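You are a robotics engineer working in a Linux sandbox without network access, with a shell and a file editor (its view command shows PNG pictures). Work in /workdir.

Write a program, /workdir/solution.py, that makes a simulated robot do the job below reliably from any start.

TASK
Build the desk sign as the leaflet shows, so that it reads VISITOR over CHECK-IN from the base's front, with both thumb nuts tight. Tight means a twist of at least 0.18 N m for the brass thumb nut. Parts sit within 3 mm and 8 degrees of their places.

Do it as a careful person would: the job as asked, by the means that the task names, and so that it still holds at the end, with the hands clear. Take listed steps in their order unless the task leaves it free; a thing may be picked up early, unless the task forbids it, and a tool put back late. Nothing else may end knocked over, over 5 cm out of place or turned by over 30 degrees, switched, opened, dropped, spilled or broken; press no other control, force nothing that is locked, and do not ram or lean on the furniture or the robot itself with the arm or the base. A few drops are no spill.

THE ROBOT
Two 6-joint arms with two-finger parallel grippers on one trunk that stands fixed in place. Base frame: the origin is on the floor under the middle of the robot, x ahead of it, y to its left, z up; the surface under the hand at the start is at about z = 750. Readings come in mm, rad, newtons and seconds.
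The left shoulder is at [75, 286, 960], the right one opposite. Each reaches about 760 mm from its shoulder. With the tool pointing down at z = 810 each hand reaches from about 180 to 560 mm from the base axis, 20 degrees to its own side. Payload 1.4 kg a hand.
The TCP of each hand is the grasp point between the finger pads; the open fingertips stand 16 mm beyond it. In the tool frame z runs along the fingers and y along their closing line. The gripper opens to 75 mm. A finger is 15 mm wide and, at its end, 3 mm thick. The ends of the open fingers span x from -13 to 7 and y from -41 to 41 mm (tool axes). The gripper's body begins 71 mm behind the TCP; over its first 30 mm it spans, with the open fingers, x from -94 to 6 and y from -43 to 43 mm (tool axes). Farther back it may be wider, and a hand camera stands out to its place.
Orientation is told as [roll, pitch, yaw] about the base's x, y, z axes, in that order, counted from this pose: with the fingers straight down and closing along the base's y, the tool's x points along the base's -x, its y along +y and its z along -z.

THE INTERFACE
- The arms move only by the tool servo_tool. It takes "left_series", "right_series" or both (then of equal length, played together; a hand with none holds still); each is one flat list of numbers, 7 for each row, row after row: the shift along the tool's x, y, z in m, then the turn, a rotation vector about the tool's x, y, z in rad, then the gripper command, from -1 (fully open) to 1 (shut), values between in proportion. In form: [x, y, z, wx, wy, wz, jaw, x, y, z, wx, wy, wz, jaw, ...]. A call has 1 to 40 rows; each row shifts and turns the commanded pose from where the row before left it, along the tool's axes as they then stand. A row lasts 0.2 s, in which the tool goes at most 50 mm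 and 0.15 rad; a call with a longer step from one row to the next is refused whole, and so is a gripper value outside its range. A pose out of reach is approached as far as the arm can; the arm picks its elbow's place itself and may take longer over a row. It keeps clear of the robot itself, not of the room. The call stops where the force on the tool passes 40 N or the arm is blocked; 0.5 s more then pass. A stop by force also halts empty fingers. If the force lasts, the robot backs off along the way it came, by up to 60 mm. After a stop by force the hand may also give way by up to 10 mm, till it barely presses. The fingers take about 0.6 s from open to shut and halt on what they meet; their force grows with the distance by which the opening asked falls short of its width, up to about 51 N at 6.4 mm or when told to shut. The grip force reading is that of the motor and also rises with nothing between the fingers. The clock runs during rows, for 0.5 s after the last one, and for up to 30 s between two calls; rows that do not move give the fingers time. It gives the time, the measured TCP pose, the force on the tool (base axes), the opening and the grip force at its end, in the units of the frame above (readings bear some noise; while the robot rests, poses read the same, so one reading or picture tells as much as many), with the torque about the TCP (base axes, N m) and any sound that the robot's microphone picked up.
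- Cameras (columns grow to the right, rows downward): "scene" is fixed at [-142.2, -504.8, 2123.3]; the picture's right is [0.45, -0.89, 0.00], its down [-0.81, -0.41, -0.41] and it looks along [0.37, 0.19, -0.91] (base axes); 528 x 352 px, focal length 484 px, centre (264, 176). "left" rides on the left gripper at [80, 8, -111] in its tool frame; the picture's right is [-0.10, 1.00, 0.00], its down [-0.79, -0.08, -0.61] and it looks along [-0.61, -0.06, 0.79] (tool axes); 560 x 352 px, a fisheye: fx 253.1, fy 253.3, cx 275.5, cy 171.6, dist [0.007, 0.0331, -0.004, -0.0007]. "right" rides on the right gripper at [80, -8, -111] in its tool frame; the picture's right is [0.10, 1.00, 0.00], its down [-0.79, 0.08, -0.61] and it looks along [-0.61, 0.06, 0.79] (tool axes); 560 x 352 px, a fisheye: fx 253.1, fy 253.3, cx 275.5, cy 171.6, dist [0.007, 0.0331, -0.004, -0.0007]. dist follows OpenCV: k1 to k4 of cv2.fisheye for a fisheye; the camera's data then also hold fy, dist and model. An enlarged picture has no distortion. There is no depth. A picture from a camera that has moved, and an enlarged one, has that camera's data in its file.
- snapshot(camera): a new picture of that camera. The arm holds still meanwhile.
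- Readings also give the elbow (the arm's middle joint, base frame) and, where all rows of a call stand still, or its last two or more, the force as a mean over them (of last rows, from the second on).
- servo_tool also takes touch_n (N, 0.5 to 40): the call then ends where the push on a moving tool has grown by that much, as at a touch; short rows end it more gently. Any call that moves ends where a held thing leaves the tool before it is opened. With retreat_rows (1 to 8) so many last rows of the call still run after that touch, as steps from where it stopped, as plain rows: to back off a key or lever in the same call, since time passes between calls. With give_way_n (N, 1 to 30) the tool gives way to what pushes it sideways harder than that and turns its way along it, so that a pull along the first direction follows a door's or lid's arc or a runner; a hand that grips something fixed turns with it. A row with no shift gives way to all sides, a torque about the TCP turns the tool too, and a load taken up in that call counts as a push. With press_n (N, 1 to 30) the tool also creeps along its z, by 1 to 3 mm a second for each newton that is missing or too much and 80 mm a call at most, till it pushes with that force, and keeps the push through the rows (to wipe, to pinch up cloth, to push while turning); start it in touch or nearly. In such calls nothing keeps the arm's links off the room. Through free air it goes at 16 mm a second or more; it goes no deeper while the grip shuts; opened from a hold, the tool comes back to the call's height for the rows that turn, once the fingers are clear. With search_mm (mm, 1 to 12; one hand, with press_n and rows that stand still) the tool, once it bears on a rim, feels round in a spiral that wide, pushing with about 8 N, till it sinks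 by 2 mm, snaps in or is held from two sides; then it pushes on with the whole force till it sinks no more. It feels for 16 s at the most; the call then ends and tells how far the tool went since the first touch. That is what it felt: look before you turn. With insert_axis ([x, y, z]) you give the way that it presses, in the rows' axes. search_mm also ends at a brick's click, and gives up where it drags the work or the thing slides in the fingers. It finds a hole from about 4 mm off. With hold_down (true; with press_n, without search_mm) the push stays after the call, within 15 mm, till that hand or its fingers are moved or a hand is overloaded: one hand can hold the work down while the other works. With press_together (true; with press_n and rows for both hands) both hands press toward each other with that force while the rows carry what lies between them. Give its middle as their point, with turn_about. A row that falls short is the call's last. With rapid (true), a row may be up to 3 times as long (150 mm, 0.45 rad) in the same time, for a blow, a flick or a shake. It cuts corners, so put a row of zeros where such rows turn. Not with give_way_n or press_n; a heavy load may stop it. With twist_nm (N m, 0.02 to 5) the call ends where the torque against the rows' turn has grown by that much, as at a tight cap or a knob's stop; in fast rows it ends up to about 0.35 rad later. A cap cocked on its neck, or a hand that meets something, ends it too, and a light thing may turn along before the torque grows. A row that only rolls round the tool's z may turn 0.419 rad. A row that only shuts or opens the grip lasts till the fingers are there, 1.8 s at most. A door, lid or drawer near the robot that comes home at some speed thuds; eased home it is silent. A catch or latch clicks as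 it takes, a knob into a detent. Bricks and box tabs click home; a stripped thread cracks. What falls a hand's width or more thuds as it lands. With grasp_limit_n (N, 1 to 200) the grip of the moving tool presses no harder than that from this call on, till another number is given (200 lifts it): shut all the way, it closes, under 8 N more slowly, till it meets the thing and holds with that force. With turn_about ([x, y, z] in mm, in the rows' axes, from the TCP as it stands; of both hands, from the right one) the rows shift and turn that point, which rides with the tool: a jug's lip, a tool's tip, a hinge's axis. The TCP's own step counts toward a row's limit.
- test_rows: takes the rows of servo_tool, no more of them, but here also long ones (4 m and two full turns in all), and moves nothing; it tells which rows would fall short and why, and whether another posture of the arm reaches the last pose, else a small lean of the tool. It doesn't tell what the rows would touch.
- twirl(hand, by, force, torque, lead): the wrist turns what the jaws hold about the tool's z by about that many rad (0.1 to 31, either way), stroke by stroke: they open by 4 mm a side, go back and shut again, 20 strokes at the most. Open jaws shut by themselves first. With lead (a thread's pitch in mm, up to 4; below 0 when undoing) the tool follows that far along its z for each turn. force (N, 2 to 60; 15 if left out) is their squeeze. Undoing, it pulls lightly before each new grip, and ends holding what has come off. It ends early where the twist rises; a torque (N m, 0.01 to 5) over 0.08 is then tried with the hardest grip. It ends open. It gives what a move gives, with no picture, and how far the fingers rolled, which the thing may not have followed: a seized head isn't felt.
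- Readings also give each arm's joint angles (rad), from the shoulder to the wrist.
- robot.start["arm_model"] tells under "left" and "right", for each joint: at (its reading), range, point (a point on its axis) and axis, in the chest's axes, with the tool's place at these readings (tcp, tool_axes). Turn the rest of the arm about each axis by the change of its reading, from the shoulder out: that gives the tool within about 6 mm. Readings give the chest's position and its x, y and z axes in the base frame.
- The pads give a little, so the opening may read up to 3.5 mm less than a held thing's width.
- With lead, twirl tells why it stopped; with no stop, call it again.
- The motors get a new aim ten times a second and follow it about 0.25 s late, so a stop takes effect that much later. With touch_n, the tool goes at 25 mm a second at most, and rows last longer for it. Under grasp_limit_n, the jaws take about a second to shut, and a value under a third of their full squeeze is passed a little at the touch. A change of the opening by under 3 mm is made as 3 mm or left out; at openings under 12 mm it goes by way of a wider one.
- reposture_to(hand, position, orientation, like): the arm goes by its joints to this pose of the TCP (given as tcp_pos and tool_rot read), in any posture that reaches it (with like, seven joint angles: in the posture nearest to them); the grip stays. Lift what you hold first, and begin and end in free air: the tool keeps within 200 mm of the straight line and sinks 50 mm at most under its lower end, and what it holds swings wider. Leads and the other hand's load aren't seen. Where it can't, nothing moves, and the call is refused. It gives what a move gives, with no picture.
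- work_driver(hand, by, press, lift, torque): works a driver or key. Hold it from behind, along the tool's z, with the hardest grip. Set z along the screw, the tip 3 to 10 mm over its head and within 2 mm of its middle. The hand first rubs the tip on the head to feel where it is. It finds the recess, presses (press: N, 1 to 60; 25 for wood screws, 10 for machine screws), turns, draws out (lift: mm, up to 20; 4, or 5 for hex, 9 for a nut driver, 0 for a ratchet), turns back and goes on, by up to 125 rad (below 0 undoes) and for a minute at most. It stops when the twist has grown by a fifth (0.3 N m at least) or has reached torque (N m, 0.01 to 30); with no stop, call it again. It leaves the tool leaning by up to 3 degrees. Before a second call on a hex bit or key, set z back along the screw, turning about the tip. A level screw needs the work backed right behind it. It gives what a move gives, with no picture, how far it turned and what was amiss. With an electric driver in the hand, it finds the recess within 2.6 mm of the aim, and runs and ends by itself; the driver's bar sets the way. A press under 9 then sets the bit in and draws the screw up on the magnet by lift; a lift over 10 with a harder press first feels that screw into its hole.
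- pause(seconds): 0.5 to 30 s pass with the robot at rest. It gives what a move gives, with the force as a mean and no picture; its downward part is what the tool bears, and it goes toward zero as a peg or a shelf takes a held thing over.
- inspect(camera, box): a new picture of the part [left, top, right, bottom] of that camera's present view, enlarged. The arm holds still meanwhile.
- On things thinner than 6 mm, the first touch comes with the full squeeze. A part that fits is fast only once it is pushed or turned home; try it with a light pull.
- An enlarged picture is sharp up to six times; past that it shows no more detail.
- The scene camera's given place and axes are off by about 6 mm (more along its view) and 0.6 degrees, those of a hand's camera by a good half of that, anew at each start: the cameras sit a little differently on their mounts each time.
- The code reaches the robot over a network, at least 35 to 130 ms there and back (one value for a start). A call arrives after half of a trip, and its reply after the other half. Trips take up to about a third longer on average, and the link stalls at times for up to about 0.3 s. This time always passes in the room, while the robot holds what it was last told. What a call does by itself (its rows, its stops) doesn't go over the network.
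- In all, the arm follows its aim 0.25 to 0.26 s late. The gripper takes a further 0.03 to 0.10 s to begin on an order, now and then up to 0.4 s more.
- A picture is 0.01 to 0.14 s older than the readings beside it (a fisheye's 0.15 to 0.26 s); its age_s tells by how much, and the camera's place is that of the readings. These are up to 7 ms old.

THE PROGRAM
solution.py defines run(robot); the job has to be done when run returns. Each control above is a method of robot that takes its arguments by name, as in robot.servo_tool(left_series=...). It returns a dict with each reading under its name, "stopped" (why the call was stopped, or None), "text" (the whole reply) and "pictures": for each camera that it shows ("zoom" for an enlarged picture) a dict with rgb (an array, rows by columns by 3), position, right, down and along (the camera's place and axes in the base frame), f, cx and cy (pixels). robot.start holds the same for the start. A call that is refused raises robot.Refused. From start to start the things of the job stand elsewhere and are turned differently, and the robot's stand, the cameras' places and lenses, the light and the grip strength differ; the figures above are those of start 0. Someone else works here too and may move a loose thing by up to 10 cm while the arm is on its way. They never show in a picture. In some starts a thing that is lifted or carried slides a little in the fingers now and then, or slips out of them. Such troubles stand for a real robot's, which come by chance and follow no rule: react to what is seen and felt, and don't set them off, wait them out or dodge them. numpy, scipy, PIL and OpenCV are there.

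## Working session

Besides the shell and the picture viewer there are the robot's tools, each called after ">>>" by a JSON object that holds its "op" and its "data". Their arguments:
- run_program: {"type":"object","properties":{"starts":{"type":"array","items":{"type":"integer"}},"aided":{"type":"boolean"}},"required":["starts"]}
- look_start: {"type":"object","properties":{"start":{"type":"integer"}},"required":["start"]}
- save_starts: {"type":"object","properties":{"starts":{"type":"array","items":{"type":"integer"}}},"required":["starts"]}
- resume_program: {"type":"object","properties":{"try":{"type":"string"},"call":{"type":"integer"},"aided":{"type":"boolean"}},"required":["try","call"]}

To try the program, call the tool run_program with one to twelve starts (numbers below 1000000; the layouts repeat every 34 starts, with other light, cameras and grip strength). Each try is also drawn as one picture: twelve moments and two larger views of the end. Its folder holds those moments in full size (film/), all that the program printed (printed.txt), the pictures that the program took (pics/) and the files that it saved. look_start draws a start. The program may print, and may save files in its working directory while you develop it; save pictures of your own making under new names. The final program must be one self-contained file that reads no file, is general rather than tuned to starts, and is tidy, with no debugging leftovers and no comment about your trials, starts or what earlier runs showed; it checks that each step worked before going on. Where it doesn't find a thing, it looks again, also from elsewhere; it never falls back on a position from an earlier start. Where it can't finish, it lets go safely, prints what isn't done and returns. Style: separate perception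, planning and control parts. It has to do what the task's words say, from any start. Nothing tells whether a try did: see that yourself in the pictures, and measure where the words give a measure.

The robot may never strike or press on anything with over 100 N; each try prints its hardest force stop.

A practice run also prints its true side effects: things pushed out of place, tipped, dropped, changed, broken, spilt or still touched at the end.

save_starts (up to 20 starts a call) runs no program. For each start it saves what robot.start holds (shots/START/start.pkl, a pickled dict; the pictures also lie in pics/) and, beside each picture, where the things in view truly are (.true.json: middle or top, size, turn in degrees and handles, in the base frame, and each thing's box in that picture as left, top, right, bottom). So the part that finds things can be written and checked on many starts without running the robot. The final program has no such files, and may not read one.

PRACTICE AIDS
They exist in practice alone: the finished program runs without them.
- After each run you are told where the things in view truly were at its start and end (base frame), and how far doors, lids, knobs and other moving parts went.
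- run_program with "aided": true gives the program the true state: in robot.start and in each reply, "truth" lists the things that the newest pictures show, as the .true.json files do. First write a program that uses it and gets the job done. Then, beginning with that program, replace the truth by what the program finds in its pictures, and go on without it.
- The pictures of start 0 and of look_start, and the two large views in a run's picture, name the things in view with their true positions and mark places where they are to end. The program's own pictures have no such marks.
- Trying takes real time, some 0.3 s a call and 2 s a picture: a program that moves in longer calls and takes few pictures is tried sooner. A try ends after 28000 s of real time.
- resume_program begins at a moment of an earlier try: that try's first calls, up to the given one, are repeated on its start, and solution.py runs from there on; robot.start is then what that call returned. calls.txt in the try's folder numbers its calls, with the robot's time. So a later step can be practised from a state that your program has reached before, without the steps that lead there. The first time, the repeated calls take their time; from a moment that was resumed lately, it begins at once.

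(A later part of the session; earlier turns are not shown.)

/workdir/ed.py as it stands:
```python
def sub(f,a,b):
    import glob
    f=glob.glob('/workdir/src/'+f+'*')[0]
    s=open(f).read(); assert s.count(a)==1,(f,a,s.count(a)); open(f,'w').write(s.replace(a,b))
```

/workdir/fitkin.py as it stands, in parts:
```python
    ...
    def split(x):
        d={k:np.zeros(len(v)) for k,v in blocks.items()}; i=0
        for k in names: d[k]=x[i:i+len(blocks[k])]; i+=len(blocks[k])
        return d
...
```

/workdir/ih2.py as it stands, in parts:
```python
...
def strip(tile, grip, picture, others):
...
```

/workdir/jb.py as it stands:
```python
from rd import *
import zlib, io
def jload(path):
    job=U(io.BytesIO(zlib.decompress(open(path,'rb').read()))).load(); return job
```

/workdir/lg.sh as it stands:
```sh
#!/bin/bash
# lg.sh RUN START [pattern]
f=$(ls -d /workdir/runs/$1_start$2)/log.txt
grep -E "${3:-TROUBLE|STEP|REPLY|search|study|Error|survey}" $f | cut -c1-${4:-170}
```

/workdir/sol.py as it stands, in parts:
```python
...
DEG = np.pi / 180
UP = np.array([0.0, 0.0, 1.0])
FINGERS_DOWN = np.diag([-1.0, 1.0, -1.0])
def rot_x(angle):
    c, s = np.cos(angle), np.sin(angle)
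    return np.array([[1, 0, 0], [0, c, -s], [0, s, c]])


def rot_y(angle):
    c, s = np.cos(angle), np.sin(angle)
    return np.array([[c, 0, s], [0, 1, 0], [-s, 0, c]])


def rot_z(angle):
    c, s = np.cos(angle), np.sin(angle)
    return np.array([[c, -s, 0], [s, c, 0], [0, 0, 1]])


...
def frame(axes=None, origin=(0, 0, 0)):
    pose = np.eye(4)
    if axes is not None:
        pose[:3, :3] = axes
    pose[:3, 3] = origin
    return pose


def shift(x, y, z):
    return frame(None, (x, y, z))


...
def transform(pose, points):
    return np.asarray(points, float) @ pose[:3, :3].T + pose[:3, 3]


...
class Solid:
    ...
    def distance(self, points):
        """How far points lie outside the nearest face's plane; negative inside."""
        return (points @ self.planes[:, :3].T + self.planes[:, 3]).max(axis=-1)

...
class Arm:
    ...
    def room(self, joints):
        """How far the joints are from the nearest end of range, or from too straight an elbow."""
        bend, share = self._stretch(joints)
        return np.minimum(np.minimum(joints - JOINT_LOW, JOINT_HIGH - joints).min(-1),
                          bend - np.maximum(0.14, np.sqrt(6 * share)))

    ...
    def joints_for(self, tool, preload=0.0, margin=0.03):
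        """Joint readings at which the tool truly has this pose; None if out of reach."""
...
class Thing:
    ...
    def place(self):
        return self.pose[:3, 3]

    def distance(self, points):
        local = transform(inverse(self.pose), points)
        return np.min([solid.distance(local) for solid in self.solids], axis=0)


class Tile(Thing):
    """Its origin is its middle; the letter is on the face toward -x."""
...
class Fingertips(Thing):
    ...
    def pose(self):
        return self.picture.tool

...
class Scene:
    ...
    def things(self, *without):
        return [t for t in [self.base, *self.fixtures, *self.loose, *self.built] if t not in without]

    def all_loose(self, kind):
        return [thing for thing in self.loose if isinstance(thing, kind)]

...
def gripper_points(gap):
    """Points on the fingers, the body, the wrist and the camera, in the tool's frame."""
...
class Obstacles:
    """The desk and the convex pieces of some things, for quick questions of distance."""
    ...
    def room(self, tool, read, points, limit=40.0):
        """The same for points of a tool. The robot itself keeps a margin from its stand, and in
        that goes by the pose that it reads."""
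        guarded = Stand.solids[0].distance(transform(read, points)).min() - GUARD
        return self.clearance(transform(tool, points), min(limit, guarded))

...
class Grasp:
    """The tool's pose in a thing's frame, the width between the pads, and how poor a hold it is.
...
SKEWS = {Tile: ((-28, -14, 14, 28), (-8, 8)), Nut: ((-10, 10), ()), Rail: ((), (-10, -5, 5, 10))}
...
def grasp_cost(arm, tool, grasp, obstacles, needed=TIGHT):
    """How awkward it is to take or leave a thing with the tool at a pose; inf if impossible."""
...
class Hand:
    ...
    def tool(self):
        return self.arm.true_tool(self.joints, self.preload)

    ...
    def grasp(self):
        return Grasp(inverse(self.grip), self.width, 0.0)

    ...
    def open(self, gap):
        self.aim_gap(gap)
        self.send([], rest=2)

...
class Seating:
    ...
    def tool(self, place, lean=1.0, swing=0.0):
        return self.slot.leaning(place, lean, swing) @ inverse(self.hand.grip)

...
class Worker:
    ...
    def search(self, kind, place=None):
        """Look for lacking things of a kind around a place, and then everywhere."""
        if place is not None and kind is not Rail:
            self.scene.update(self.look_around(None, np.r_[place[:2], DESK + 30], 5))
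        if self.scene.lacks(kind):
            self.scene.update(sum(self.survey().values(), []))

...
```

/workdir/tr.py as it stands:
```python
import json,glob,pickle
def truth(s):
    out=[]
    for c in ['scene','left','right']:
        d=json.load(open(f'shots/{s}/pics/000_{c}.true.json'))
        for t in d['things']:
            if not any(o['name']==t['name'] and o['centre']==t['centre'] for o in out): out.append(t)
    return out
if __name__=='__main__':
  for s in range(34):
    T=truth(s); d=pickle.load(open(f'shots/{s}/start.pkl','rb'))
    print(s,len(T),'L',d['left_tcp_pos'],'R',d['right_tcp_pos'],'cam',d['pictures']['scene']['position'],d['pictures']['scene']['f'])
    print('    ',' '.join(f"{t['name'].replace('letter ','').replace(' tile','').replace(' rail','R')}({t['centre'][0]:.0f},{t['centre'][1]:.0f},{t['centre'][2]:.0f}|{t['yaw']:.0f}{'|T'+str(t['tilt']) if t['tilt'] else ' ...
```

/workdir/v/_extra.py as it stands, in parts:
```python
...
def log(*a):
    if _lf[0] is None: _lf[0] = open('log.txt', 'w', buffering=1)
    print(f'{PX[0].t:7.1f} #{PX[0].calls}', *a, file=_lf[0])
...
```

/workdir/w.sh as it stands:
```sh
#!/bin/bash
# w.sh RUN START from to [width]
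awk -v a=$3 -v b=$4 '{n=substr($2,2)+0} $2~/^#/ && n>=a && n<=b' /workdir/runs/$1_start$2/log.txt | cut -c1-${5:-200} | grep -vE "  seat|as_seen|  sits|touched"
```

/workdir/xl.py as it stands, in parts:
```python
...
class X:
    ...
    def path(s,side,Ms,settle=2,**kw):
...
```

```bash
cd /workdir; cat > q32.py <<'E'
from jb import *
job=jload('runs/034_start55/job0713.pkl'); sc=job.scene; pose=frame(rot_x(-47*DEG),(371,-454.3,758.9)); nut=min(sc.all_loose(Nut),key=lambda n:np.linalg.norm(n.place-pose[:3,3])); nut.pose=pose
arm=job.hands['right'].arm; things=sc.things(nut); obs=Obstacles(things)
mid=transform(pose,2.5*UP); print(mid,[ (type(t).__name__,t.place.round()) for t in things if t.distance(mid)<100])
for yaw in (-90,90):
  for tilt in range(-45,50,5):
    for beyond in (3.5,1.0):
        R=rot_x(tilt*DEG)@rot_z(yaw*DEG)@FINGERS_DOWN; tool=frame(R,mid)@shift(0,0,beyond-16)
        P=transform(tool,gripper_points(43)); d=[(round(t.distance(P).min(),1),type(t).__name__) for t in things]; d.sort()
        j=arm.joints_for(tool)
        print(yaw,tilt,beyond,tool[:3,2].round(2),'desk',(P[:,2].min()-750).round(1),d[:2],None if j is None else arm.room(j).round(2),grasp_cost(arm,tool,Grasp(np.eye(4),25.4,0),obs))
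E
python q32.py
```

```text
[ 371.   -452.47  760.6 ] [('Base', array([ 359., -250.,  750.])), ('Tray', array([ 402., -550.,  750.])), ('Tile', array([ 359., -369.,  789.])), ('Rail', array([ 359., -250.,  814.])), ('Tile', array([ 359., -352.,  845.]))]
-90 -45 3.5 [ 0.   -0.71 -0.71] desk 3.2 [(-6.7, 'Rail'), (-3.6, 'Tile')] 0.68 inf
-90 -45 1.0 [ 0.   -0.71 -0.71] desk 4.9 [(-6.9, 'Rail'), (-3.9, 'Rail')] 0.68 inf
-90 -40 3.5 [ 0.   -0.64 -0.77] desk 3.4 [(-6.7, 'Rail'), (-4.9, 'Rail')] 0.72 inf
-90 -40 1.0 [ 0.   -0.64 -0.77] desk 5.3 [(-6.4, 'Rail'), (-4.3, 'Rail')] 0.71 inf
-90 -35 3.5 [ 0.   -0.57 -0.82] desk 3.7 [(-6.3, 'Rail'), (-4.8, 'Rail')] 0.75 inf
-90 -35 1.0 [ 0.   -0.57 -0.82] desk 5.8 [(-6.9, 'Rail'), (-4.8, 'Rail')] 0.75 inf
-90 -30 3.5 [ 0.   -0.5  -0.87] desk 4.1 [(-6.4, 'Rail'), (-4.5, 'Rail')] 0.78 inf
-90 -30 1.0 [ 0.   -0.5  -0.87] desk 6.2 [(-6.2, 'Rail'), (-4.7, 'Rail')] 0.78 inf
-90 -25 3.5 [ 0.   -0.42 -0.91] desk 4.5 [(-4.9, 'Rail'), (-3.7, 'Rail')] 0.82 inf
-90 -25 1.0 [ 0.   -0.42 -0.91] desk 6.7 [(-4.9, 'Rail'), (-3.6, 'Tile')] 0.81 inf
-90 -20 3.5 [ 0.   -0.34 -0.94] desk 4.9 [(-4.6, 'Rail'), (-3.6, 'Tile')] 0.85 inf
-90 -20 1.0 [ 0.   -0.34 -0.94] desk 7.3 [(-4.8, 'Rail'), (-3.6, 'Tile')] 0.85 inf
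-90 -15 3.5 [ 0.   -0.26 -0.97] desk 5.4 [(-4.3, 'Rail'), (-3.6, 'Tile')] 0.88 inf
-90 -15 1.0 [ 0.   -0.26 -0.97] desk 7.8 [(-4.4, 'Rail'), (-2.4, 'Tile')] 0.88 inf
-90 -10 3.5 [ 0.   -0.17 -0.98] desk 5.9 [(-4.7, 'Rail'), (-2.4, 'Tile')] 0.91 inf
-90 -10 1.0 [ 0.   -0.17 -0.98] desk 8.4 [(-4.7, 'Rail'), (-2.4, 'Tile')] 0.91 inf
-90 -5 3.5 [ 0.   -0.09 -1.  ] desk 6.5 [(-4.9, 'Rail'), (-1.6, 'Tile')] 0.95 inf
-90 -5 1.0 [ 0.   -0.09 -1.  ] desk 9.0 [(-3.1, 'Rail'), (-0.3, 'Base')] 0.95 inf
-90 0 3.5 [ 0.  0. -1.] desk 7.1 [(-3.4, 'Rail'), (-0.1, 'Base')] 0.91 inf
-90 0 1.0 [ 0.  0. -1.] desk 9.6 [(-0.9, 'Rail'), (-0.1, 'Base')] 0.9 inf
-90 5 3.5 [ 0.    0.09 -1.  ] desk 6.4 [(1.5, 'Tray'), (1.6, 'Base')] 0.85 inf
-90 5 1.0 [ 0.    0.09 -1.  ] desk 8.9 [(1.5, 'Base'), (4.0, 'Tray')] 0.84 inf
-90 10 3.5 [ 0.    0.17 -0.98] desk 5.8 [(0.4, 'Tray'), (0.7, 'Base')] 0.78 inf
-90 10 1.0 [ 0.    0.17 -0.98] desk 8.2 [(0.7, 'Base'), (2.9, 'Tray')] 0.77 inf
-90 15 3.5 [ 0.    0.26 -0.97] desk 5.2 [(-0.3, 'Tray'), (1.8, 'Base')] 0.71 inf
-90 15 1.0 [ 0.    0.26 -0.97] desk 7.6 [(1.7, 'Tray'), (2.8, 'Base')] 0.7 inf
-90 20 3.5 [ 0.    0.34 -0.94] desk 4.6 [(-0.2, 'Tray'), (6.3, 'Base')] 0.63 inf
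-90 20 1.0 [ 0.    0.34 -0.94] desk 6.9 [(0.5, 'Tray'), (7.5, 'Base')] 0.62 inf
-90 25 3.5 [ 0.    0.42 -0.91] desk 4.1 [(-0.1, 'Tray'), (11.3, 'Base')] 0.55 inf
-90 25 1.0 [ 0.    0.42 -0.91] desk 6.3 [(-0.7, 'Tray'), (13.6, 'Base')] 0.54 inf
-90 30 3.5 [ 0.    0.5  -0.87] desk 3.6 [(-0.7, 'Tray'), (17.6, 'Base')] 0.46 inf
-90 30 1.0 [ 0.    0.5  -0.87] desk 5.7 [(-1.0, 'Tray'), (19.8, 'Base')] 0.45 inf
-90 35 3.5 [ 0.    0.57 -0.82] desk 3.1 [(-2.4, 'Tray'), (22.4, 'Base')] 0.37 inf
-90 35 1.0 [ 0.    0.57 -0.82] desk 5.2 [(-0.9, 'Tray'), (23.8, 'Base')] 0.36 inf
-90 40 3.5 [ 0.    0.64 -0.77] desk 2.8 [(-5.3, 'Tray'), (22.5, 'Base')] 0.27 inf
-90 40 1.0 [ 0.    0.64 -0.77] desk 4.7 [(-3.4, 'Tray'), (24.1, 'Base')] 0.26 inf
-90 45 3.5 [ 0.    0.71 -0.71] desk -4.6 [(-5.3, 'Tray'), (22.7, 'Base')] 0.16 inf
-90 45 1.0 [ 0.    0.71 -0.71] desk -2.8 [(-5.3, 'Tray'), (24.5, 'Base')] 0.15 inf
90 -45 3.5 [ 0.   -0.71 -0.71] desk -4.6 [(-8.0, 'Base'), (-5.5, 'Rail')] 0.57 inf
90 -45 1.0 [ 0.   -0.71 -0.71] desk -2.8 [(-7.9, 'Base'), (-5.1, 'Rail')] 0.58 inf
90 -40 3.5 [ 0.   -0.64 -0.77] desk 2.8 [(-8.0, 'Base'), (-6.9, 'Rail')] 0.53 inf
90 -40 1.0 [ 0.   -0.64 -0.77] desk 4.7 [(-8.0, 'Base'), (-6.2, 'Rail')] 0.54 inf
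90 -35 3.5 [ 0.   -0.57 -0.82] desk 3.1 [(-5.9, 'Base'), (-5.7, 'Rail')] 0.5 inf
90 -35 1.0 [ 0.   -0.57 -0.82] desk 5.2 [(-6.5, 'Rail'), (-4.0, 'Rail')] 0.5 inf
90 -30 3.5 [ 0.   -0.5  -0.87] desk 3.6 [(-6.8, 'Rail'), (-4.5, 'Rail')] 0.46 inf
90 -30 1.0 [ 0.   -0.5  -0.87] desk 5.7 [(-6.9, 'Rail'), (-4.6, 'Rail')] 0.46 inf
90 -25 3.5 [ 0.   -0.42 -0.91] desk 4.1 [(-5.3, 'Rail'), (-3.4, 'Rail')] 0.42 inf
90 -25 1.0 [ 0.   -0.42 -0.91] desk 6.3 [(-6.6, 'Rail'), (-4.3, 'Rail')] 0.43 inf
90 -20 3.5 [ 0.   -0.34 -0.94] desk 4.6 [(-6.2, 'Rail'), (-4.9, 'Rail')] 0.39 inf
90 -20 1.0 [ 0.   -0.34 -0.94] desk 6.9 [(-5.6, 'Rail'), (-3.3, 'Tile')] 0.39 inf
90 -15 3.5 [ 0.   -0.26 -0.97] desk 5.2 [(-5.9, 'Rail'), (-4.5, 'Rail')] 0.35 inf
90 -15 1.0 [ 0.   -0.26 -0.97] desk 7.6 [(-6.1, 'Rail'), (-3.3, 'Tile')] 0.35 inf
90 -10 3.5 [ 0.   -0.17 -0.98] desk 5.8 [(-6.6, 'Rail'), (-3.3, 'Tile')] 0.31 inf
90 -10 1.0 [ 0.   -0.17 -0.98] desk 8.2 [(-6.4, 'Rail'), (-3.3, 'Tile')] 0.31 inf
90 -5 3.5 [ 0.   -0.09 -1.  ] desk 6.4 [(-4.1, 'Rail'), (-3.3, 'Tile')] 0.27 inf
90 -5 1.0 [ 0.   -0.09 -1.  ] desk 8.9 [(-4.1, 'Rail'), (-3.6, 'Rail')] 0.27 inf
90 0 3.5 [ 0.  0. -1.] desk 7.1 [(-4.6, 'Rail'), (-4.1, 'Rail')] 0.22 inf
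90 0 1.0 [ 0.  0. -1.] desk 9.6 [(-3.9, 'Rail'), (-3.3, 'Tile')] 0.22 inf
90 5 3.5 [ 0.    0.09 -1.  ] desk 6.5 [(-4.2, 'Rail'), (-4.1, 'Rail')] 0.18 inf
90 5 1.0 [ 0.    0.09 -1.  ] desk 9.0 [(-4.1, 'Rail'), (-3.3, 'Rail')] 0.18 inf
90 10 3.5 [ 0.    0.17 -0.98] desk 5.9 [(-4.1, 'Rail'), (-3.1, 'Rail')] 0.13 inf
90 10 1.0 [ 0.    0.17 -0.98] desk 8.4 [(-4.5, 'Rail'), (-3.8, 'Rail')] 0.13 inf
90 15 3.5 [ 0.    0.26 -0.97] desk 5.4 [(-2.3, 'Base'), (-1.3, 'Rail')] 0.08 inf
90 15 1.0 [ 0.    0.26 -0.97] desk 7.8 [(-3.7, 'Rail'), (-1.8, 'Base')] 0.08 inf
90 20 3.5 [ 0.    0.34 -0.94] desk 4.9 [(-3.2, 'Rail'), (-2.3, 'Base')] None inf
90 20 1.0 [ 0.    0.34 -0.94] desk 7.3 [(-1.7, 'Base'), (-1.4, 'Rail')] None inf
90 25 3.5 [ 0.    0.42 -0.91] desk 4.5 [(-4.0, 'Rail'), (-1.7, 'Base')] None inf
90 25 1.0 [ 0.    0.42 -0.91] desk 6.7 [(-3.8, 'Rail'), (-1.2, 'Base')] None inf
90 30 3.5 [ 0.    0.5  -0.87] desk 4.1 [(-2.0, 'Rail'), (0.9, 'Base')] None inf
90 30 1.0 [ 0.    0.5  -0.87] desk 6.2 [(-3.1, 'Rail'), (3.1, 'Base')] None inf
90 35 3.5 [ 0.    0.57 -0.82] desk 3.7 [(-1.3, 'Rail'), (3.4, 'Tray')] None inf
90 35 1.0 [ 0.    0.57 -0.82] desk 5.8 [(0.1, 'Rail'), (3.6, 'Tray')] None inf
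90 40 3.5 [ 0.    0.64 -0.77] desk 3.4 [(2.4, 'Tray'), (8.7, 'Rail')] None inf
90 40 1.0 [ 0.    0.64 -0.77] desk 5.3 [(3.6, 'Tray'), (10.3, 'Rail')] None inf
90 45 3.5 [ 0.    0.71 -0.71] desk 3.2 [(1.4, 'Tray'), (18.9, 'Rail')] None inf
90 45 1.0 [ 0.    0.71 -0.71] desk 4.9 [(3.1, 'Tray'), (20.7, 'Rail')] None inf
```

```bash
cd /workdir; python - <<'E'
from ed import sub
sub('75',"""SKEWS = {Tile: ((-28, -14, 14, 28), (-8, 8)), Nut: ((-10, 10), ()), Rail: ((), (-10, -5, 5, 10))}
""","""SKEWS = {Tile: ((-28, -14, 14, 28), (-8, 8)), Nut: ((-10, 10), ()), Rail: ((), (-10, -5, 5, 10))}

# How far a grasp on a nut may be shifted along the tool's x and z.
NUT_SHIFTS = ((-4.5, 0), (4.5, 0), (0, -2.5), (-3.5, -2.5), (3.5, -2.5))
""")
sub('75',"""    Nut: [(np.eye(3), np.eye(3), 0.0), *((rot_y(way * 15 * DEG), np.eye(3), 2.5) for way in (-1, 1)),
          *((rot_y(way * angle * DEG), rot_y(way * np.pi / 2), cost)
            for way in (-1, 1) for angle, cost in ((90, 8.0), (102, 10.0)))],
""","""    Nut: [(np.eye(3), np.eye(3), 0.0),
          *((rot_y(way * release * DEG), rot_y(way * rest * DEG), cost) for way in (-1, 1)
            for release, rest, cost in ((15, 0, 2.5), (55, 47, 5.0), (90, 90, 8.0), (104, 90, 10.0)))],
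""")
sub('75','''def skewed(grasp, thing):
    """The skewed variants of a grasp, for a thing as it lies. The pads square a tile only if
    they pinch its faces; else it stays as it is, held by two edges."""
    def variant(skew):''','''def makeshifts(grasp, thing):
    """The skewed and shifted variants of a grasp, for a thing as it lies. The pads square a tile
    only if they pinch its faces; else it stays as it is, held by two edges."""
    def skewed(skew):''')
sub('75',"""    return [variant(axis * angle * DEG) for axis, angles in zip(axes, SKEWS[type(thing)]) for angle in angles]
""","""    return [*(skewed(axis * angle * DEG) for axis, angles in zip(axes, SKEWS[type(thing)]) for angle in angles),
            *(Grasp(grasp.tool @ shift(x, 0, z), grasp.width, grasp.cost + 2 - z)
              for x, z in NUT_SHIFTS * isinstance(thing, Nut))]
""")
sub('75',"for variant in skewed(grasp, self.thing)]","for variant in makeshifts(grasp, self.thing)]")
E
python q31.py 50 55
```

```text
2376 15 228
rough ok 3
right [0. 0. 1.] [0.  0.  3.5] 4.1 4.160333544570827 17
right [0.17 0.   0.98] [0.2 0.  3.5] 4.9 4.965963136355147 17
right [-0.17  0.    0.98] [-0.2  0.   3.5] 4.9 4.878808703307545 16
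6.6s right tool z [ 0.2   0.74 -0.64] tip [-3.7  0.  -0.3] w 25.4 (array([ 244., -200.,  762.]), 90.0, 90.0)
0.9s right tool z [-0.   -0.64 -0.77] tip [2.7 0.  0.3] w 25.4 (array([ 244., -200.,  758.]), 0.0, 0.0)
0.3s right tool z [ 0.  0. -1.] tip [ 0.  0. -4.] w 25.4 None
2376 15 228
rough ok 39
6.5s right tool z [-0.2   0.03 -0.98] tip [-3.7  0.   5.3] w 25.4 (array([ 244., -548.,  760.]), 15.0, 0.0)
0.2s right tool z [ 0.  0. -1.] tip [ 0.  0. -4.] w 25.4 None
```

```bash
cd /workdir; ./w.sh 034 43 122 420 175 | grep -vE "  read|trim|held gap" | head -90
```

```text
  260.7 #122 STEP put_tile CHECK-IN 2
  260.7 #122  pick left TileE@[539  39 774] [538.7  39.4 774. ] z[-0. -0.  1.] yaw123 w12 z[ 0.   -0.17 -0.98] tip[0. 0. 0.] c0.0
  274.9 #125   confirm TileE@[540  37 774] fit 0.80 [ 0.   0.  -2.   1.6 -2.4 -0.3] OK 1
  285.0 #130 TROUBLE a tile is not between the fingers None < take pick handle advance fetch put_tile
  285.0 #130 STEP recover
  291.3 #134  search Tile [540.08  37.41 773.73]
  302.9 #140  now ['Rail@[ 403 -199  764]', 'Rail@[ 465 -199  764]', 'TileN@[ 171 -494  774]', 'TileC@[281 276 774]', 'TileI@[ 199 -325  765]', 'TileI@[350 101 779]', 'Tile@[ 
  302.9 #140 STEP put_tile CHECK-IN 2
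  345.3 #155 TROUBLE a tile can't be made out Tile@[552 -79 827] < study tile_with put_tile work run
  345.3 #155 STEP recover
  351.5 #158  search Tile [552.3  -79.04 826.6 ]
  372.4 #165  now ['Rail@[ 403 -199  764]', 'Rail@[ 465 -199  764]', 'TileN@[ 171 -494  774]', 'TileC@[281 276 774]', 'TileI@[ 199 -325  765]', 'TileI@[350 101 779]', 'Tile@[ 
  372.4 #165 STEP put_tile CHECK-IN 2
  386.3 #171   study Tile@[539  38 755] [537.   37.1 758.3] z[1. 0. 0.] yaw114 -> [538.9  37.6 754.5] z[1. 0. 0.] yaw114 fit 0.91
  386.3 #171  pick left Tile@[539  38 755] [538.9  37.6 754.5] z[1. 0. 0.] yaw114 w30 z[-0.94  0.   -0.34] tip[-0.  0. 13.] c4.5
  392.8 #173   confirm Tile@[537  38 755] fit 0.96 [ 0.   0.   0.1 -1.8  0.8  0.8] OK 1
  406.8 #181   in hand fit 0.98 (tool axes) [ 0.   0.8 -0.  -0.8 -0.  -1.5]
  406.8 #181 TROUBLE there is no place for a tile None < stage_for set_down handle advance tile_with put_tile
  406.8 #181 STEP recover
  412.7 #184 TROUBLE there is no place for a tile None < stage_for set_down free_hand recover
  412.7 #184 STEP recover
  412.7 #184  LAY DOWN
  424.9 #189  search Tile [522.02 130.85 766.18]
  442.8 #196  now ['Rail@[ 403 -199  764]', 'Rail@[ 465 -199  764]', 'TileN@[ 171 -494  774]', 'TileC@[281 276 774]', 'TileI@[ 199 -325  765]', 'TileI@[350 101 779]', 'Tile@[ 
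  442.8 #196 STEP put_tile CHECK-IN 2
  462.0 #203   study Tile@[522 132 754] [520.  132.  758.7] z[ 1. -0. -0.] yaw29 -> [522.  131.6 754.3] z[1. 0. 0.] yaw28 fit 0.89
  462.0 #203  pick left Tile@[522 132 754] [522.  131.6 754.3] z[ 1. -0. -0.] yaw-152 w30 z[-1.  0. -0.] tip[-0.  0. 13.] c4.5
  466.5 #205   confirm Tile@[519 133 755] fit 0.95 [-0.   0.   0.4 -2.7  1.8  0.8] OK 1
  482.9 #213   in hand fit 0.97 (tool axes) [-0.   1.6  0.  -1.1  0.1 -3. ]
  493.4 #219  set down Tile@[508 124 756] [508. 124. 756.] z[1. 0. 0.] yaw90
  503.5 #225   study Tile@[508 122 755] [508. 124. 756.] z[1. 0. 0.] yaw90 -> [508.  121.9 755.5] z[ 1. -0. -0.] yaw90 fit 0.78
  503.5 #225  pick left Tile@[508 122 755] [508.  121.9 755.5] z[ 1. -0. -0.] yaw90 w30 z[-1.  0. -0.] tip[-0.  0. -0.] c4.0
  511.4 #227   confirm Tile@[509 123 756] fit 0.93 [ 0.   0.  -0.5  1.1  1.2  0.8] OK 1
  524.9 #235   in hand fit 0.97 (tool axes) [-0.   1.6  0.  -0.7  0.1 -1.3]
  534.8 #241  set down Tile@[508 124 756] [508. 124. 756.] z[1. 0. 0.] yaw90
  545.0 #247   study Tile@[510 123 755] [508. 124. 756.] z[1. 0. 0.] yaw90 -> [510.2 122.6 755.4] z[ 1. -0. -0.] yaw90 fit 0.76
  545.0 #247  pick left Tile@[510 123 755] [510.2 122.6 755.4] z[ 1. -0. -0.] yaw90 w30 z[-1.  0. -0.] tip[-0.  0. -0.] c4.0
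  552.8 #249   confirm Tile@[511 123 756] fit 0.92 [ 0.   0.  -0.2  1.   0.2  0.8] OK 1
  565.6 #257   in hand fit 0.98 (tool axes) [ 0.   1.4 -0.   0.9  0.  -1.4]
  573.4 #262  set down Tile@[508 124 756] [508. 124. 756.] z[1. 0. 0.] yaw90
  583.5 #268   study Tile@[507 123 755] [508. 124. 756.] z[1. 0. 0.] yaw90 -> [506.7 123.3 755.3] z[ 1. -0. -0.] yaw90 fit 0.78
  583.5 #268  pick left Tile@[507 123 755] [506.7 123.3 755.3] z[1. 0. 0.] yaw-90 w30 z[-1.  0. -0.] tip[-0.  0. -0.] c4.0
  591.5 #270   confirm Tile@[508 124 756] fit 0.93 [ 0.   0.  -0.3  1.3  0.8  0.8] OK 1
  604.6 #278   in hand fit 0.97 (tool axes) [ 0.   1.3  0.   0.4  0.1 -0.9]
  614.3 #284  set down Tile@[508 124 756] [508. 124. 756.] z[1. 0. 0.] yaw-90
  624.3 #290   study Tile@[506 124 755] [508. 124. 756.] z[1. 0. 0.] yaw-90 -> [505.5 124.  755.1] z[1. 0. 0.] yaw-90 fit 0.81
  624.3 #290  pick left Tile@[506 124 755] [505.5 124.  755.1] z[ 1. -0. -0.] yaw90 w30 z[-1.  0. -0.] tip[-0.  0. -0.] c4.0
  632.1 #292   confirm Tile@[506 125 756] fit 0.93 [ 0.   0.  -0.1  1.   0.7  0.9] OK 1
  645.3 #300   in hand fit 0.93 (tool axes) [-0.   0.8  0.1  0.9  0.5 -1.5]
  655.2 #306  set down Tile@[508 124 756] [508. 124. 756.] z[1. 0. 0.] yaw90
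  664.6 #312   study Tile@[504 127 755] [508. 124. 756.] z[1. 0. 0.] yaw90 -> [503.8 126.5 754.8] z[ 1.  0. -0.] yaw90 fit 0.86
  664.6 #312  pick left Tile@[504 127 755] [503.8 126.5 754.8] z[ 1.  0. -0.] yaw90 w30 z[-1.  0. -0.] tip[-0.  0. -0.] c4.0
  670.7 #314   confirm Tile@[504 127 756] fit 0.92 [ 0.   0.  -0.3  0.3  0.6  1. ] OK 1
  683.6 #322   in hand fit 0.98 (tool axes) [-0.   1.2  0.   0.3 -0.  -1.4]
  691.6 #327  set down Tile@[508 124 756] [508. 124. 756.] z[1. 0. 0.] yaw90
  701.9 #333   study Tile@[506 124 755] [508. 124. 756.] z[1. 0. 0.] yaw90 -> [505.8 123.9 755.5] z[ 1. -0. -0.] yaw90 fit 0.80
  701.9 #333  pick left Tile@[506 124 755] [505.8 123.9 755.5] z[ 1. -0. -0.] yaw90 w30 z[-1.  0. -0.] tip[-0.  0. -0.] c4.0
  709.4 #335   confirm Tile@[508 125 756] fit 0.92 [ 0.   0.  -0.3  2.   0.7  0.9] OK 1
  722.6 #343   in hand fit 0.92 (tool axes) [-0.   1.1  0.1 -0.1  0.5 -0.6]
  732.4 #349  set down Tile@[508 124 756] [508. 124. 756.] z[1. 0. 0.] yaw90
  742.5 #355   study Tile@[513 121 755] [508. 124. 756.] z[1. 0. 0.] yaw90 -> [512.7 121.  755.3] z[ 1. -0. -0.] yaw88 fit 0.76
  742.5 #355  pick left Tile@[513 121 755] [512.7 121.  755.3] z[ 1. -0. -0.] yaw88 w30 z[-1.  0. -0.] tip[-0.  0. -0.] c4.0
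  751.1 #357   confirm Tile@[513 121 756] fit 0.91 [ 0.  -0.  -0.   0.7  0.4  0.9] OK 1
  764.5 #365   in hand fit 0.97 (tool axes) [-0.   1.1  0.   0.9  0.2 -1.9]
  774.3 #371  set down Tile@[508 124 756] [508. 124. 756.] z[1. 0. 0.] yaw90
  774.3 #371 TROUBLE no tile E is found None < tile_with put_tile work run <module> _run_code
  774.3 #371 STEP recover
  779.3 #374 STEP put_tile CHECK-IN 2
  789.6 #380   study Tile@[507 124 756] [508. 124. 756.] z[1. 0. 0.] yaw90 -> [506.6 124.  755.6] z[ 1. -0. -0.] yaw90 fit 0.77
  789.6 #380  pick left Tile@[507 124 756] [506.6 124.  755.6] z[ 1. -0. -0.] yaw90 w30 z[-0.64  0.   -0.77] tip[2. 0. 2.] c4.0
  799.1 #382   confirm Tile@[508 124 756] fit 0.99 [0.  0.  0.  1.  0.2 0.2] OK 1
  814.1 #388   in hand fit 0.85 (tool axes) [-0.   0.3  0.   0.3  0.2 -1.1]
  824.1 #394  set down Tile@[268 220 774] [268. 220. 774.] z[0. 0. 1.] yaw0
  827.6 #396  pick left TileE@[268 220 774] [268. 220. 774.] z[ 0.  0. -1.] yaw0 w12 z[0.   0.77 0.64] tip[ 0.  5. -9.] c0.5
  833.7 #398   confirm TileE@[268 220 774] fit 0.81 [0. 0. 0. 0. 0. 0.] NOT THERE 1
  843.3 #402   confirm TileE@[269 217 774] fit 0.65 [ 0.  -0.  -0.5  1.  -3.3 -0.2] OK 2
  866.7 #411   in hand fit 0.76 (tool axes) [ 0.  -0.4  0.   0.5  1.1  1. ]
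  875.1 #416  set down TileE@[328 232 765] [328. 232. 765.] z[ 0. -1.  0.] yaw150
  875.1 #416  pick right TileE@[328 232 765] [328. 232. 765.] z[ 0. -1.  0.] yaw150 w12 z[ 0.    0.64 -0.77] tip[ 0. -4.  5.] c0.5
  889.3 #419   confirm TileE@[331 227 765] fit 0.89 [ 0.   0.  -2.6  3.  -5.1  0. ] OK 1
```

```bash
cd /workdir; ./w.sh 034 38 143 330 230 | grep -vE "trim|held gap" | head -80
```

```text
  309.8 #143 STEP put_tile CHECK-IN 2
  309.8 #143  pick left TileE@[577 147 774] [577.4 147.4 774. ] z[0. 0. 1.] yaw-127 w30 z[-0.17  0.   -0.98] tip[0. 0. 0.] c0.5
  323.1 #146   confirm TileE@[579 149 774] fit 0.71 [ 0.  -0.  -0.5  1.2  1.4  0.4] OK 1
  332.8 #151 TROUBLE a tile is not between the fingers None < take pick handle advance fetch put_tile
  332.8 #151 STEP recover
  338.9 #155  search Tile [575.92 150.83 774.39]
  349.8 #161  now ['Rail@[ 454 -200  764]', 'Rail@[ 528 -176  764]', 'TileV@[193 -79 774]', 'TileI@[ 212 -341  774]', 'Tile-@[419 230 774]', 'TileC@[ 415 -622  774]', 'Tile@[ 598 -568  774]', 'TileN@[ 200 -407  774]', 'Tile@[ 557 
  349.8 #161 STEP put_tile CHECK-IN 2
  353.3 #163   read Tile@[559 125 758] ('E', True)
  353.3 #163  pick left TileE@[559 125 758] [558.9 125.5 757.7] z[-1.  0.  0.] yaw-126 w30 z[ 0.64  0.   -0.77] tip[-2.  0.  2.] c4.0
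  358.6 #165   confirm TileE@[558 124 757] fit 0.94 [ 0.  -0.   0.  -1.2 -1.5 -0.4] OK 1
  376.3 #173   in hand fit 0.82 (tool axes) [ 0.   1.1  0.  -0.5  0.2 -1.1]
  386.4 #179  set down TileE@[232  64 774] [232.  64. 774.] z[0. 0. 1.] yaw-120
  386.4 #179  pick right TileE@[232  64 774] [232.  64. 774.] z[0. 0. 1.] yaw-120 w12 z[ 0.    0.17 -0.98] tip[ 0. -8.  7.] c0.7
  396.9 #182   confirm TileE@[229  66 774] fit 0.95 [-0.  -0.  -0.5 -3.   1.5 -0.2] OK 1
  413.9 #190   in hand fit 0.86 (tool axes) [ 0.   1.3 -0.  -0.2 -0.5  1.6]
  419.5 #194   in hand fit 0.75 (tool axes) [ 0.  -0.3 -0.   0.3 -0.2 -0.7]
  434.9 #202 STEP put_tile CHECK-IN 3
  434.9 #202  pick right TileC@[ 415 -622  774] [ 415.3 -622.4  774. ] z[-0.  0.  1.] yaw94 w12 z[ 0.   -0.17 -0.98] tip[0. 0. 0.] c0.0
  441.1 #204   confirm TileC@[ 418 -621  774] fit 0.96 [ 0.  -0.   0.1  2.4  1.  -0.2] OK 1
  455.4 #212   in hand fit 0.85 (tool axes) [ 0.   1.2  0.   1.4  0.6 -0.5]
  466.0 #218  set down TileC@[ 256 -464  774] [ 256. -464.  774.] z[0. 0. 1.] yaw150
  466.0 #218  pick right TileC@[ 256 -464  774] [ 256. -464.  774.] z[0. 0. 1.] yaw150 w12 z[ 0.    0.17 -0.98] tip[ 0. -8.  7.] c0.7
  472.6 #220   confirm TileC@[ 257 -464  774] fit 0.97 [-0.   0.  -0.4  0.8  0.1 -0.2] OK 1
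  486.8 #225   in hand fit 0.83 (tool axes) [ 0.   1.1 -0.  -2.5 -0.6  0.9]
  493.1 #229   in hand fit 0.69 (tool axes) [ 0.  -0.2 -0.   0.2 -0.2 -0.5]
  510.0 #237 STEP put_tile CHECK-IN 4
  524.4 #243   study Tile@[ 558 -431  773] [ 556.7 -432.5  774. ] z[0. 0. 1.] yaw170 -> [ 557.9 -430.8  773. ] z[-0.  0.  1.] yaw169 fit 0.57
  524.4 #243  pick right Tile@[ 558 -431  773] [ 557.9 -430.8  773. ] z[-0.  0.  1.] yaw169 w30 z[-0.34  0.   -0.94] tip[-2.  0. -6.] c0.5
  531.0 #245   confirm Tile@[ 556 -433  773] fit 0.96 [-0.  -0.   2.1 -1.9 -2.1  0.1] OK 1
  540.9 #251   in hand fit 0.95 (tool axes) [-0.   1.3  0.  -1.7  0.1 -0.1]
  551.1 #257  set down Tile@[ 544 -428  774] [ 544. -428.  774.] z[0. 0. 1.] yaw150
  561.3 #263   study Tile@[ 545 -427  773] [ 544. -428.  774.] z[0. 0. 1.] yaw150 -> [ 545.1 -426.5  773.2] z[-0.  0.  1.] yaw149 fit 0.82
  561.3 #263  pick right Tile@[ 545 -427  773] [ 545.1 -426.5  773.2] z[-0.  0.  1.] yaw149 w12 z[ 0.   -0.17 -0.98] tip[0. 0. 0.] c0.0
  570.6 #265   confirm Tile@[ 546 -428  773] fit 0.64 [ 0.   0.   0.   1.2 -1.9  0.1] OK 1
  589.1 #273   in hand fit 0.96 (tool axes) [ 0.   0.7 -0.  -0.9 -0.6  0.4]
  598.8 #279  set down Tile@[ 544 -428  774] [ 544. -428.  774.] z[0. 0. 1.] yaw0
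  602.6 #281   read Tile@[ 544 -428  774] ('O', False)
  609.9 #285   study Tile@[ 602 -566  773] [ 598.1 -567.5  774. ] z[-0. -0.  1.] yaw-179 -> [ 601.8 -566.4  772.7] z[ 0. -0.  1.] yaw-180 fit 0.82
  609.9 #285  pick right Tile@[ 602 -566  773] [ 601.8 -566.4  772.7] z[ 0. -0.  1.] yaw-180 w30 z[-0.64  0.   -0.77] tip[-5.  0.  7.] c1.5
  614.5 #287   confirm Tile@[ 597 -568  773] fit 0.97 [ 0.  -0.  -0.1 -5.  -1.9  0.3] OK 1
  629.7 #295   in hand fit 0.81 (tool axes) [ 0.   4.1 -0.  -3.  -0.1  1.2]
  640.2 #301  set down Tile@[ 520 -380  774] [ 520. -380.  774.] z[0. 0. 1.] yaw-150
  653.0 #307   study Tile@[ 520 -381  773] [ 520. -380.  774.] z[0. 0. 1.] yaw-150 -> [ 520.  -381.3  773.3] z[0. 0. 1.] yaw-150 fit 0.77
  653.0 #307  pick right Tile@[ 520 -381  773] [ 520.  -381.3  773.3] z[0. 0. 1.] yaw-150 w12 z[ 0.    0.17 -0.98] tip[ 0. -0.  0.] c0.0
  658.4 #309   confirm Tile@[ 520 -379  774] fit 0.72 [0.  0.  0.8 0.4 2.  0.6] OK 1
  671.6 #317   in hand fit 0.97 (tool axes) [ 0.   1.3  0.  -2.9 -0.3  0.8]
  681.5 #323  set down Tile@[ 520 -380  774] [ 520. -380.  774.] z[0. 0. 1.] yaw180
  689.7 #329   study Tile@[ 520 -377  772] [ 520. -380.  774.] z[0. 0. 1.] yaw180 -> [ 519.6 -376.7  772.5] z[0. 0. 1.] yaw179 fit 0.79
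  689.7 #329  pick right Tile@[ 520 -377  772] [ 519.6 -376.7  772.5] z[0. 0. 1.] yaw179 w12 z[ 0. -0. -1.] tip[0. 0. 0.] c0.0
```

```bash
cd /workdir; ./w.sh 034 38 330 520 230 | grep -E "read|set down|TROUBLE|study|pick" | head -40; ./w.sh 034 38 46 143 200 | grep -E "read"; grep -A26 "scene " runs/034_start38/log.txt | grep -E "Base|Tray|Cradle|Stand|Leaf"; cat >> v/x.py <<'E'
E
python - <<'E'
import sys; sys.path.insert(0,'/workdir')
from tr import truth
for t in truth(4): print(t['name'],t['centre'],t.get('turn'),t.get('size'))
E
```

```text
  720.0 #345  set down Tile@[ 520 -380  774] [ 520. -380.  774.] z[0. 0. 1.] yaw180
  733.6 #351   study Tile@[ 521 -380  774] [ 520. -380.  774.] z[0. 0. 1.] yaw180 -> [ 520.7 -380.2  773.7] z[0. 0. 1.] yaw178 fit 0.92
  733.6 #351  pick right Tile@[ 521 -380  774] [ 520.7 -380.2  773.7] z[0. 0. 1.] yaw178 w12 z[ 0. -0. -1.] tip[0. 0. 0.] c0.0
  761.7 #365  set down Tile@[ 520 -380  774] [ 520. -380.  774.] z[0. 0. 1.] yaw180
  775.2 #371   study Tile@[ 519 -381  774] [ 520. -380.  774.] z[0. 0. 1.] yaw180 -> [ 519.4 -380.6  773.8] z[-0.  0.  1.] yaw178 fit 0.90
  775.2 #371  pick right Tile@[ 519 -381  774] [ 519.4 -380.6  773.8] z[-0.  0.  1.] yaw178 w12 z[ 0. -0. -1.] tip[0. 0. 0.] c0.0
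  800.3 #384  set down Tile@[ 520 -380  774] [ 520. -380.  774.] z[0. 0. 1.] yaw180
  813.8 #390   study Tile@[ 520 -380  773] [ 520. -380.  774.] z[0. 0. 1.] yaw180 -> [ 519.6 -380.3  773.3] z[0. 0. 1.] yaw179 fit 0.89
  813.8 #390  pick right Tile@[ 520 -380  773] [ 519.6 -380.3  773.3] z[0. 0. 1.] yaw179 w12 z[ 0. -0. -1.] tip[0. 0. 0.] c0.0
  843.6 #406  set down Tile@[ 520 -380  774] [ 520. -380.  774.] z[0. 0. 1.] yaw180
  843.6 #406 TROUBLE no tile K is found None < tile_with put_tile work run <module> _run_code
  857.8 #415   study Tile@[ 523 -380  773] [ 520. -380.  774.] z[0. 0. 1.] yaw180 -> [ 522.7 -380.2  772.8] z[ 0. -0.  1.] yaw180 fit 0.62
  857.8 #415  pick right Tile@[ 523 -380  773] [ 522.7 -380.2  772.8] z[ 0. -0.  1.] yaw180 w12 z[ 0. -0. -1.] tip[0. 0. 0.] c0.0
  888.0 #431  set down Tile@[ 520 -380  774] [ 520. -380.  774.] z[0. 0. 1.] yaw180
  901.3 #437   study Tile@[ 520 -380  774] [ 520. -380.  774.] z[0. 0. 1.] yaw180 -> [ 520.2 -380.2  773.6] z[-0.  0.  1.] yaw180 fit 0.89
  901.3 #437  pick right Tile@[ 520 -380  774] [ 520.2 -380.2  773.6] z[-0.  0.  1.] yaw180 w12 z[ 0. -0. -1.] tip[0. 0. 0.] c0.0
  927.9 #451  set down Tile@[ 520 -380  774] [ 520. -380.  774.] z[0. 0. 1.] yaw180
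  941.2 #457   study Tile@[ 518 -381  774] [ 520. -380.  774.] z[0. 0. 1.] yaw180 -> [ 517.9 -380.6  773.9] z[0. 0. 1.] yaw179 fit 0.89
  941.2 #457  pick right Tile@[ 518 -381  774] [ 517.9 -380.6  773.9] z[0. 0. 1.] yaw179 w12 z[ 0. -0. -1.] tip[0. 0. 0.] c0.0
  971.7 #473  set down Tile@[ 520 -380  774] [ 520. -380.  774.] z[0. 0. 1.] yaw180
  985.3 #479   study Tile@[ 520 -379  774] [ 520. -380.  774.] z[0. 0. 1.] yaw180 -> [ 520.4 -379.2  773.6] z[-0.  0.  1.] yaw179 fit 0.88
  985.3 #479  pick right Tile@[ 520 -379  774] [ 520.4 -379.2  773.6] z[-0.  0.  1.] yaw179 w12 z[ 0. -0. -1.] tip[0. 0. 0.] c0.0
 1016.5 #495  set down Tile@[ 520 -380  774] [ 520. -380.  774.] z[0. 0. 1.] yaw180
 1030.0 #501   study Tile@[ 521 -382  774] [ 520. -380.  774.] z[0. 0. 1.] yaw180 -> [ 521.1 -382.3  773.7] z[-0.  0.  1.] yaw179 fit 0.90
 1030.0 #501  pick right Tile@[ 521 -382  774] [ 521.1 -382.3  773.7] z[-0.  0.  1.] yaw179 w12 z[ 0. -0. -1.] tip[0. 0. 0.] c0.0
 1055.8 #514  set down Tile@[ 520 -380  774] [ 520. -380.  774.] z[0. 0. 1.] yaw180
 1069.4 #520   study Tile@[ 521 -381  773] [ 520. -380.  774.] z[0. 0. 1.] yaw180 -> [ 520.7 -381.4  773.4] z[-0.  0.  1.] yaw180 fit 0.86
 1069.4 #520  pick right Tile@[ 521 -381  773] [ 520.7 -381.4  773.4] z[-0.  0.  1.] yaw180 w12 z[ 0. -0. -1.] tip[0. 0. 0.] c0.0
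  107.8 #48   read Tile@[419 230 774] ('-', False)
  107.8 #49   read Tile@[576 198 774] ('R', False)
  107.8 #50   read Tile@[400 100 779] ('I', False)
  107.8 #51   read Tile@[475 152 779] ('S', False)
  112.6 #53   read Tile@[ 212 -341  774] ('I', False)
  112.6 #54   read Tile@[ 200 -407  774] ('N', False)
  112.6 #55   read Tile@[ 264 -158  774] ('T', False)
  119.0 #57   read Tile@[ 475 -552  779] ('I', False)
  119.0 #58   read Tile@[ 399 -500  779] ('H', False)
  125.3 #60   read Tile@[195 117 774] ('C', False)
  125.3 #61   read Tile@[193 -79 774] ('V', False)
  131.6 #63   read Tile@[ 415 -622  774] ('C', False)
  142.8 #66   read Tile@[577 147 774] ('E', False)
   72.8 #46 scene Base [ 359.3 -199.8  750. ] z[ 0. -0.  1.] yaw-0
   Tray [398. 100. 750.] z[0. 0. 1.] yaw0
   Tray [ 402. -500.  750.] z[0. 0. 1.] yaw0
   Leaflet [ 589.1 -179.7  750. ] z[-0.  0.  1.] yaw3
   Stand [ 4.1 -0.7 -0. ] z[-0.  0.  1.] yaw0
   Cradle [ 484.5 -199.9  750. ] z[0. 0. 1.] yaw-0
   Cradle [ 496.8 -178.8  750. ] z[0. 0. 1.] yaw5
slotted rail [528.0, -176.0, 771.0] None [336.0, 28.0, 14.0]
top rail [454.0, -200.0, 769.0] None [336.0, 28.0, 10.0]
letter c tile [196.0, 117.0, 774.0] None [30.0, 13.0, 48.0]
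letter h tile [399.0, -500.0, 779.0] None [30.0, 13.0, 48.0]
letter e tile [578.0, 148.0, 774.0] None [30.0, 13.0, 48.0]
letter c tile [416.0, -623.0, 774.0] None [30.0, 13.0, 48.0]
letter k tile [599.0, -567.0, 774.0] None [30.0, 13.0, 48.0]
dash tile [419.0, 229.0, 774.0] None [30.0, 13.0, 48.0]
letter i tile [400.0, 100.0, 779.0] None [30.0, 13.0, 48.0]
letter n tile [201.0, -407.0, 774.0] None [30.0, 13.0, 48.0]
letter v tile [194.0, -79.0, 774.0] None [30.0, 13.0, 48.0]
letter i tile [474.0, -552.0, 779.0] None [30.0, 13.0, 48.0]
letter s tile [475.0, 152.0, 779.0] None [30.0, 13.0, 48.0]
letter i tile [213.0, -340.0, 774.0] None [30.0, 13.0, 48.0]
letter t tile [265.0, -159.0, 774.0] None [30.0, 13.0, 48.0]
letter o tile [557.0, -433.0, 774.0] None [30.0, 13.0, 48.0]
```

```bash
cd /workdir; python - <<'E'
import re,glob,collections,numpy as np
D=collections.defaultdict(list)
for f in glob.glob('runs/034_*/log.txt'):
    for l in open(f):
        m=re.search(r'sits Tile(.)@.*True \[(.*)\]',l)
        if m:
            v=list(map(float,m.group(2).split())); D[m.group(1)].append(v)
            if m.group(1)=='O' and '35' in f: print(f,l.strip())
for k,v in sorted(D.items()): v=np.array(v); print(k,len(v),v.mean(0).round(2),v.std(0).round(2))
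E
./lg.sh 034 35 "TileO|TROUBLE" 200 | head -40
```

```text
runs/034_start35/log.txt 1727.6 #799   sits TileO@[ 409 -268  845] True [0. 0.]
runs/034_start35/log.txt 1825.5 #845   sits TileO@[ 409 -268  845] True [0. 0.]
- 20 [-0.05 -0.3 ] [0.27 0.51]
C 44 [-0.18 -1.09] [0.26 0.46]
E 22 [-0.09 -0.43] [0.32 0.71]
H 22 [-0.27 -0.09] [0.25 0.32]
I 60 [-0.45 -0.44] [0.25 0.37]
K 21 [-0.12 -0.31] [0.34 0.68]
N 20 [-0.28 -0.22] [0.25 0.29]
O 20 [-0.1  -0.35] [0.2  0.28]
R 20 [ 0.22 -0.32] [0.29 0.43]
S 20 [ 0.  -0.5] [0.32 0.32]
T 20 [ 0.6  -0.48] [0.25 0.54]
V 20 [-0.2  -0.15] [0.24 0.36]
  790.0 #375 TROUBLE the rail doesn't go over the posts None < run put_rail work run <module> _run_code
  794.3 #378 TROUBLE there is no place for the slotted rail None < stage_for set_down free_hand recover
  985.5 #475 TROUBLE a rail is not found None < put_rail work run <module> _run_code _run_module_as_main
 1157.6 #539 TROUBLE a tile is not where it was None < pick handle advance fetch put_tile
 1544.5 #719 TROUBLE a tile can't be made out Tile@[672 -76 823] < study tile_with put_tile work run
 1687.2 #779  pick right TileO@[ 568 -356  774] [ 568. -356.  774.] z[0. 0. 1.] yaw-120 w12 z[ 0.    0.34 -0.94] tip[ 0. -7. -1.] c0.2
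 1691.6 #781   confirm TileO@[ 570 -353  774] fit 0.93 [ 0.  -0.   1.2  2.2  3.3 -0. ] OK 1
 1727.6 #799   sits TileO@[ 409 -268  845] True [0. 0.]
 1825.5 #845   sits TileO@[ 409 -268  845] True [0. 0.]
 2369.6 #1051 TROUBLE the sign is not seen where it should be Base@[ 409 -200  750] < as_seen find_tip run tighten_nut work
 2459.8 #1102 TROUBLE the sign is not seen where it should be Base@[ 409 -199  750] < as_seen find_tip run tighten_nut work
 2551.1 #1153 TROUBLE the sign is not seen where it should be Base@[ 409 -199  750] < as_seen find_tip run tighten_nut work
 2639.5 #1204 TROUBLE the sign is not seen where it should be Base@[ 409 -199  750] < as_seen find_tip run tighten_nut work
```

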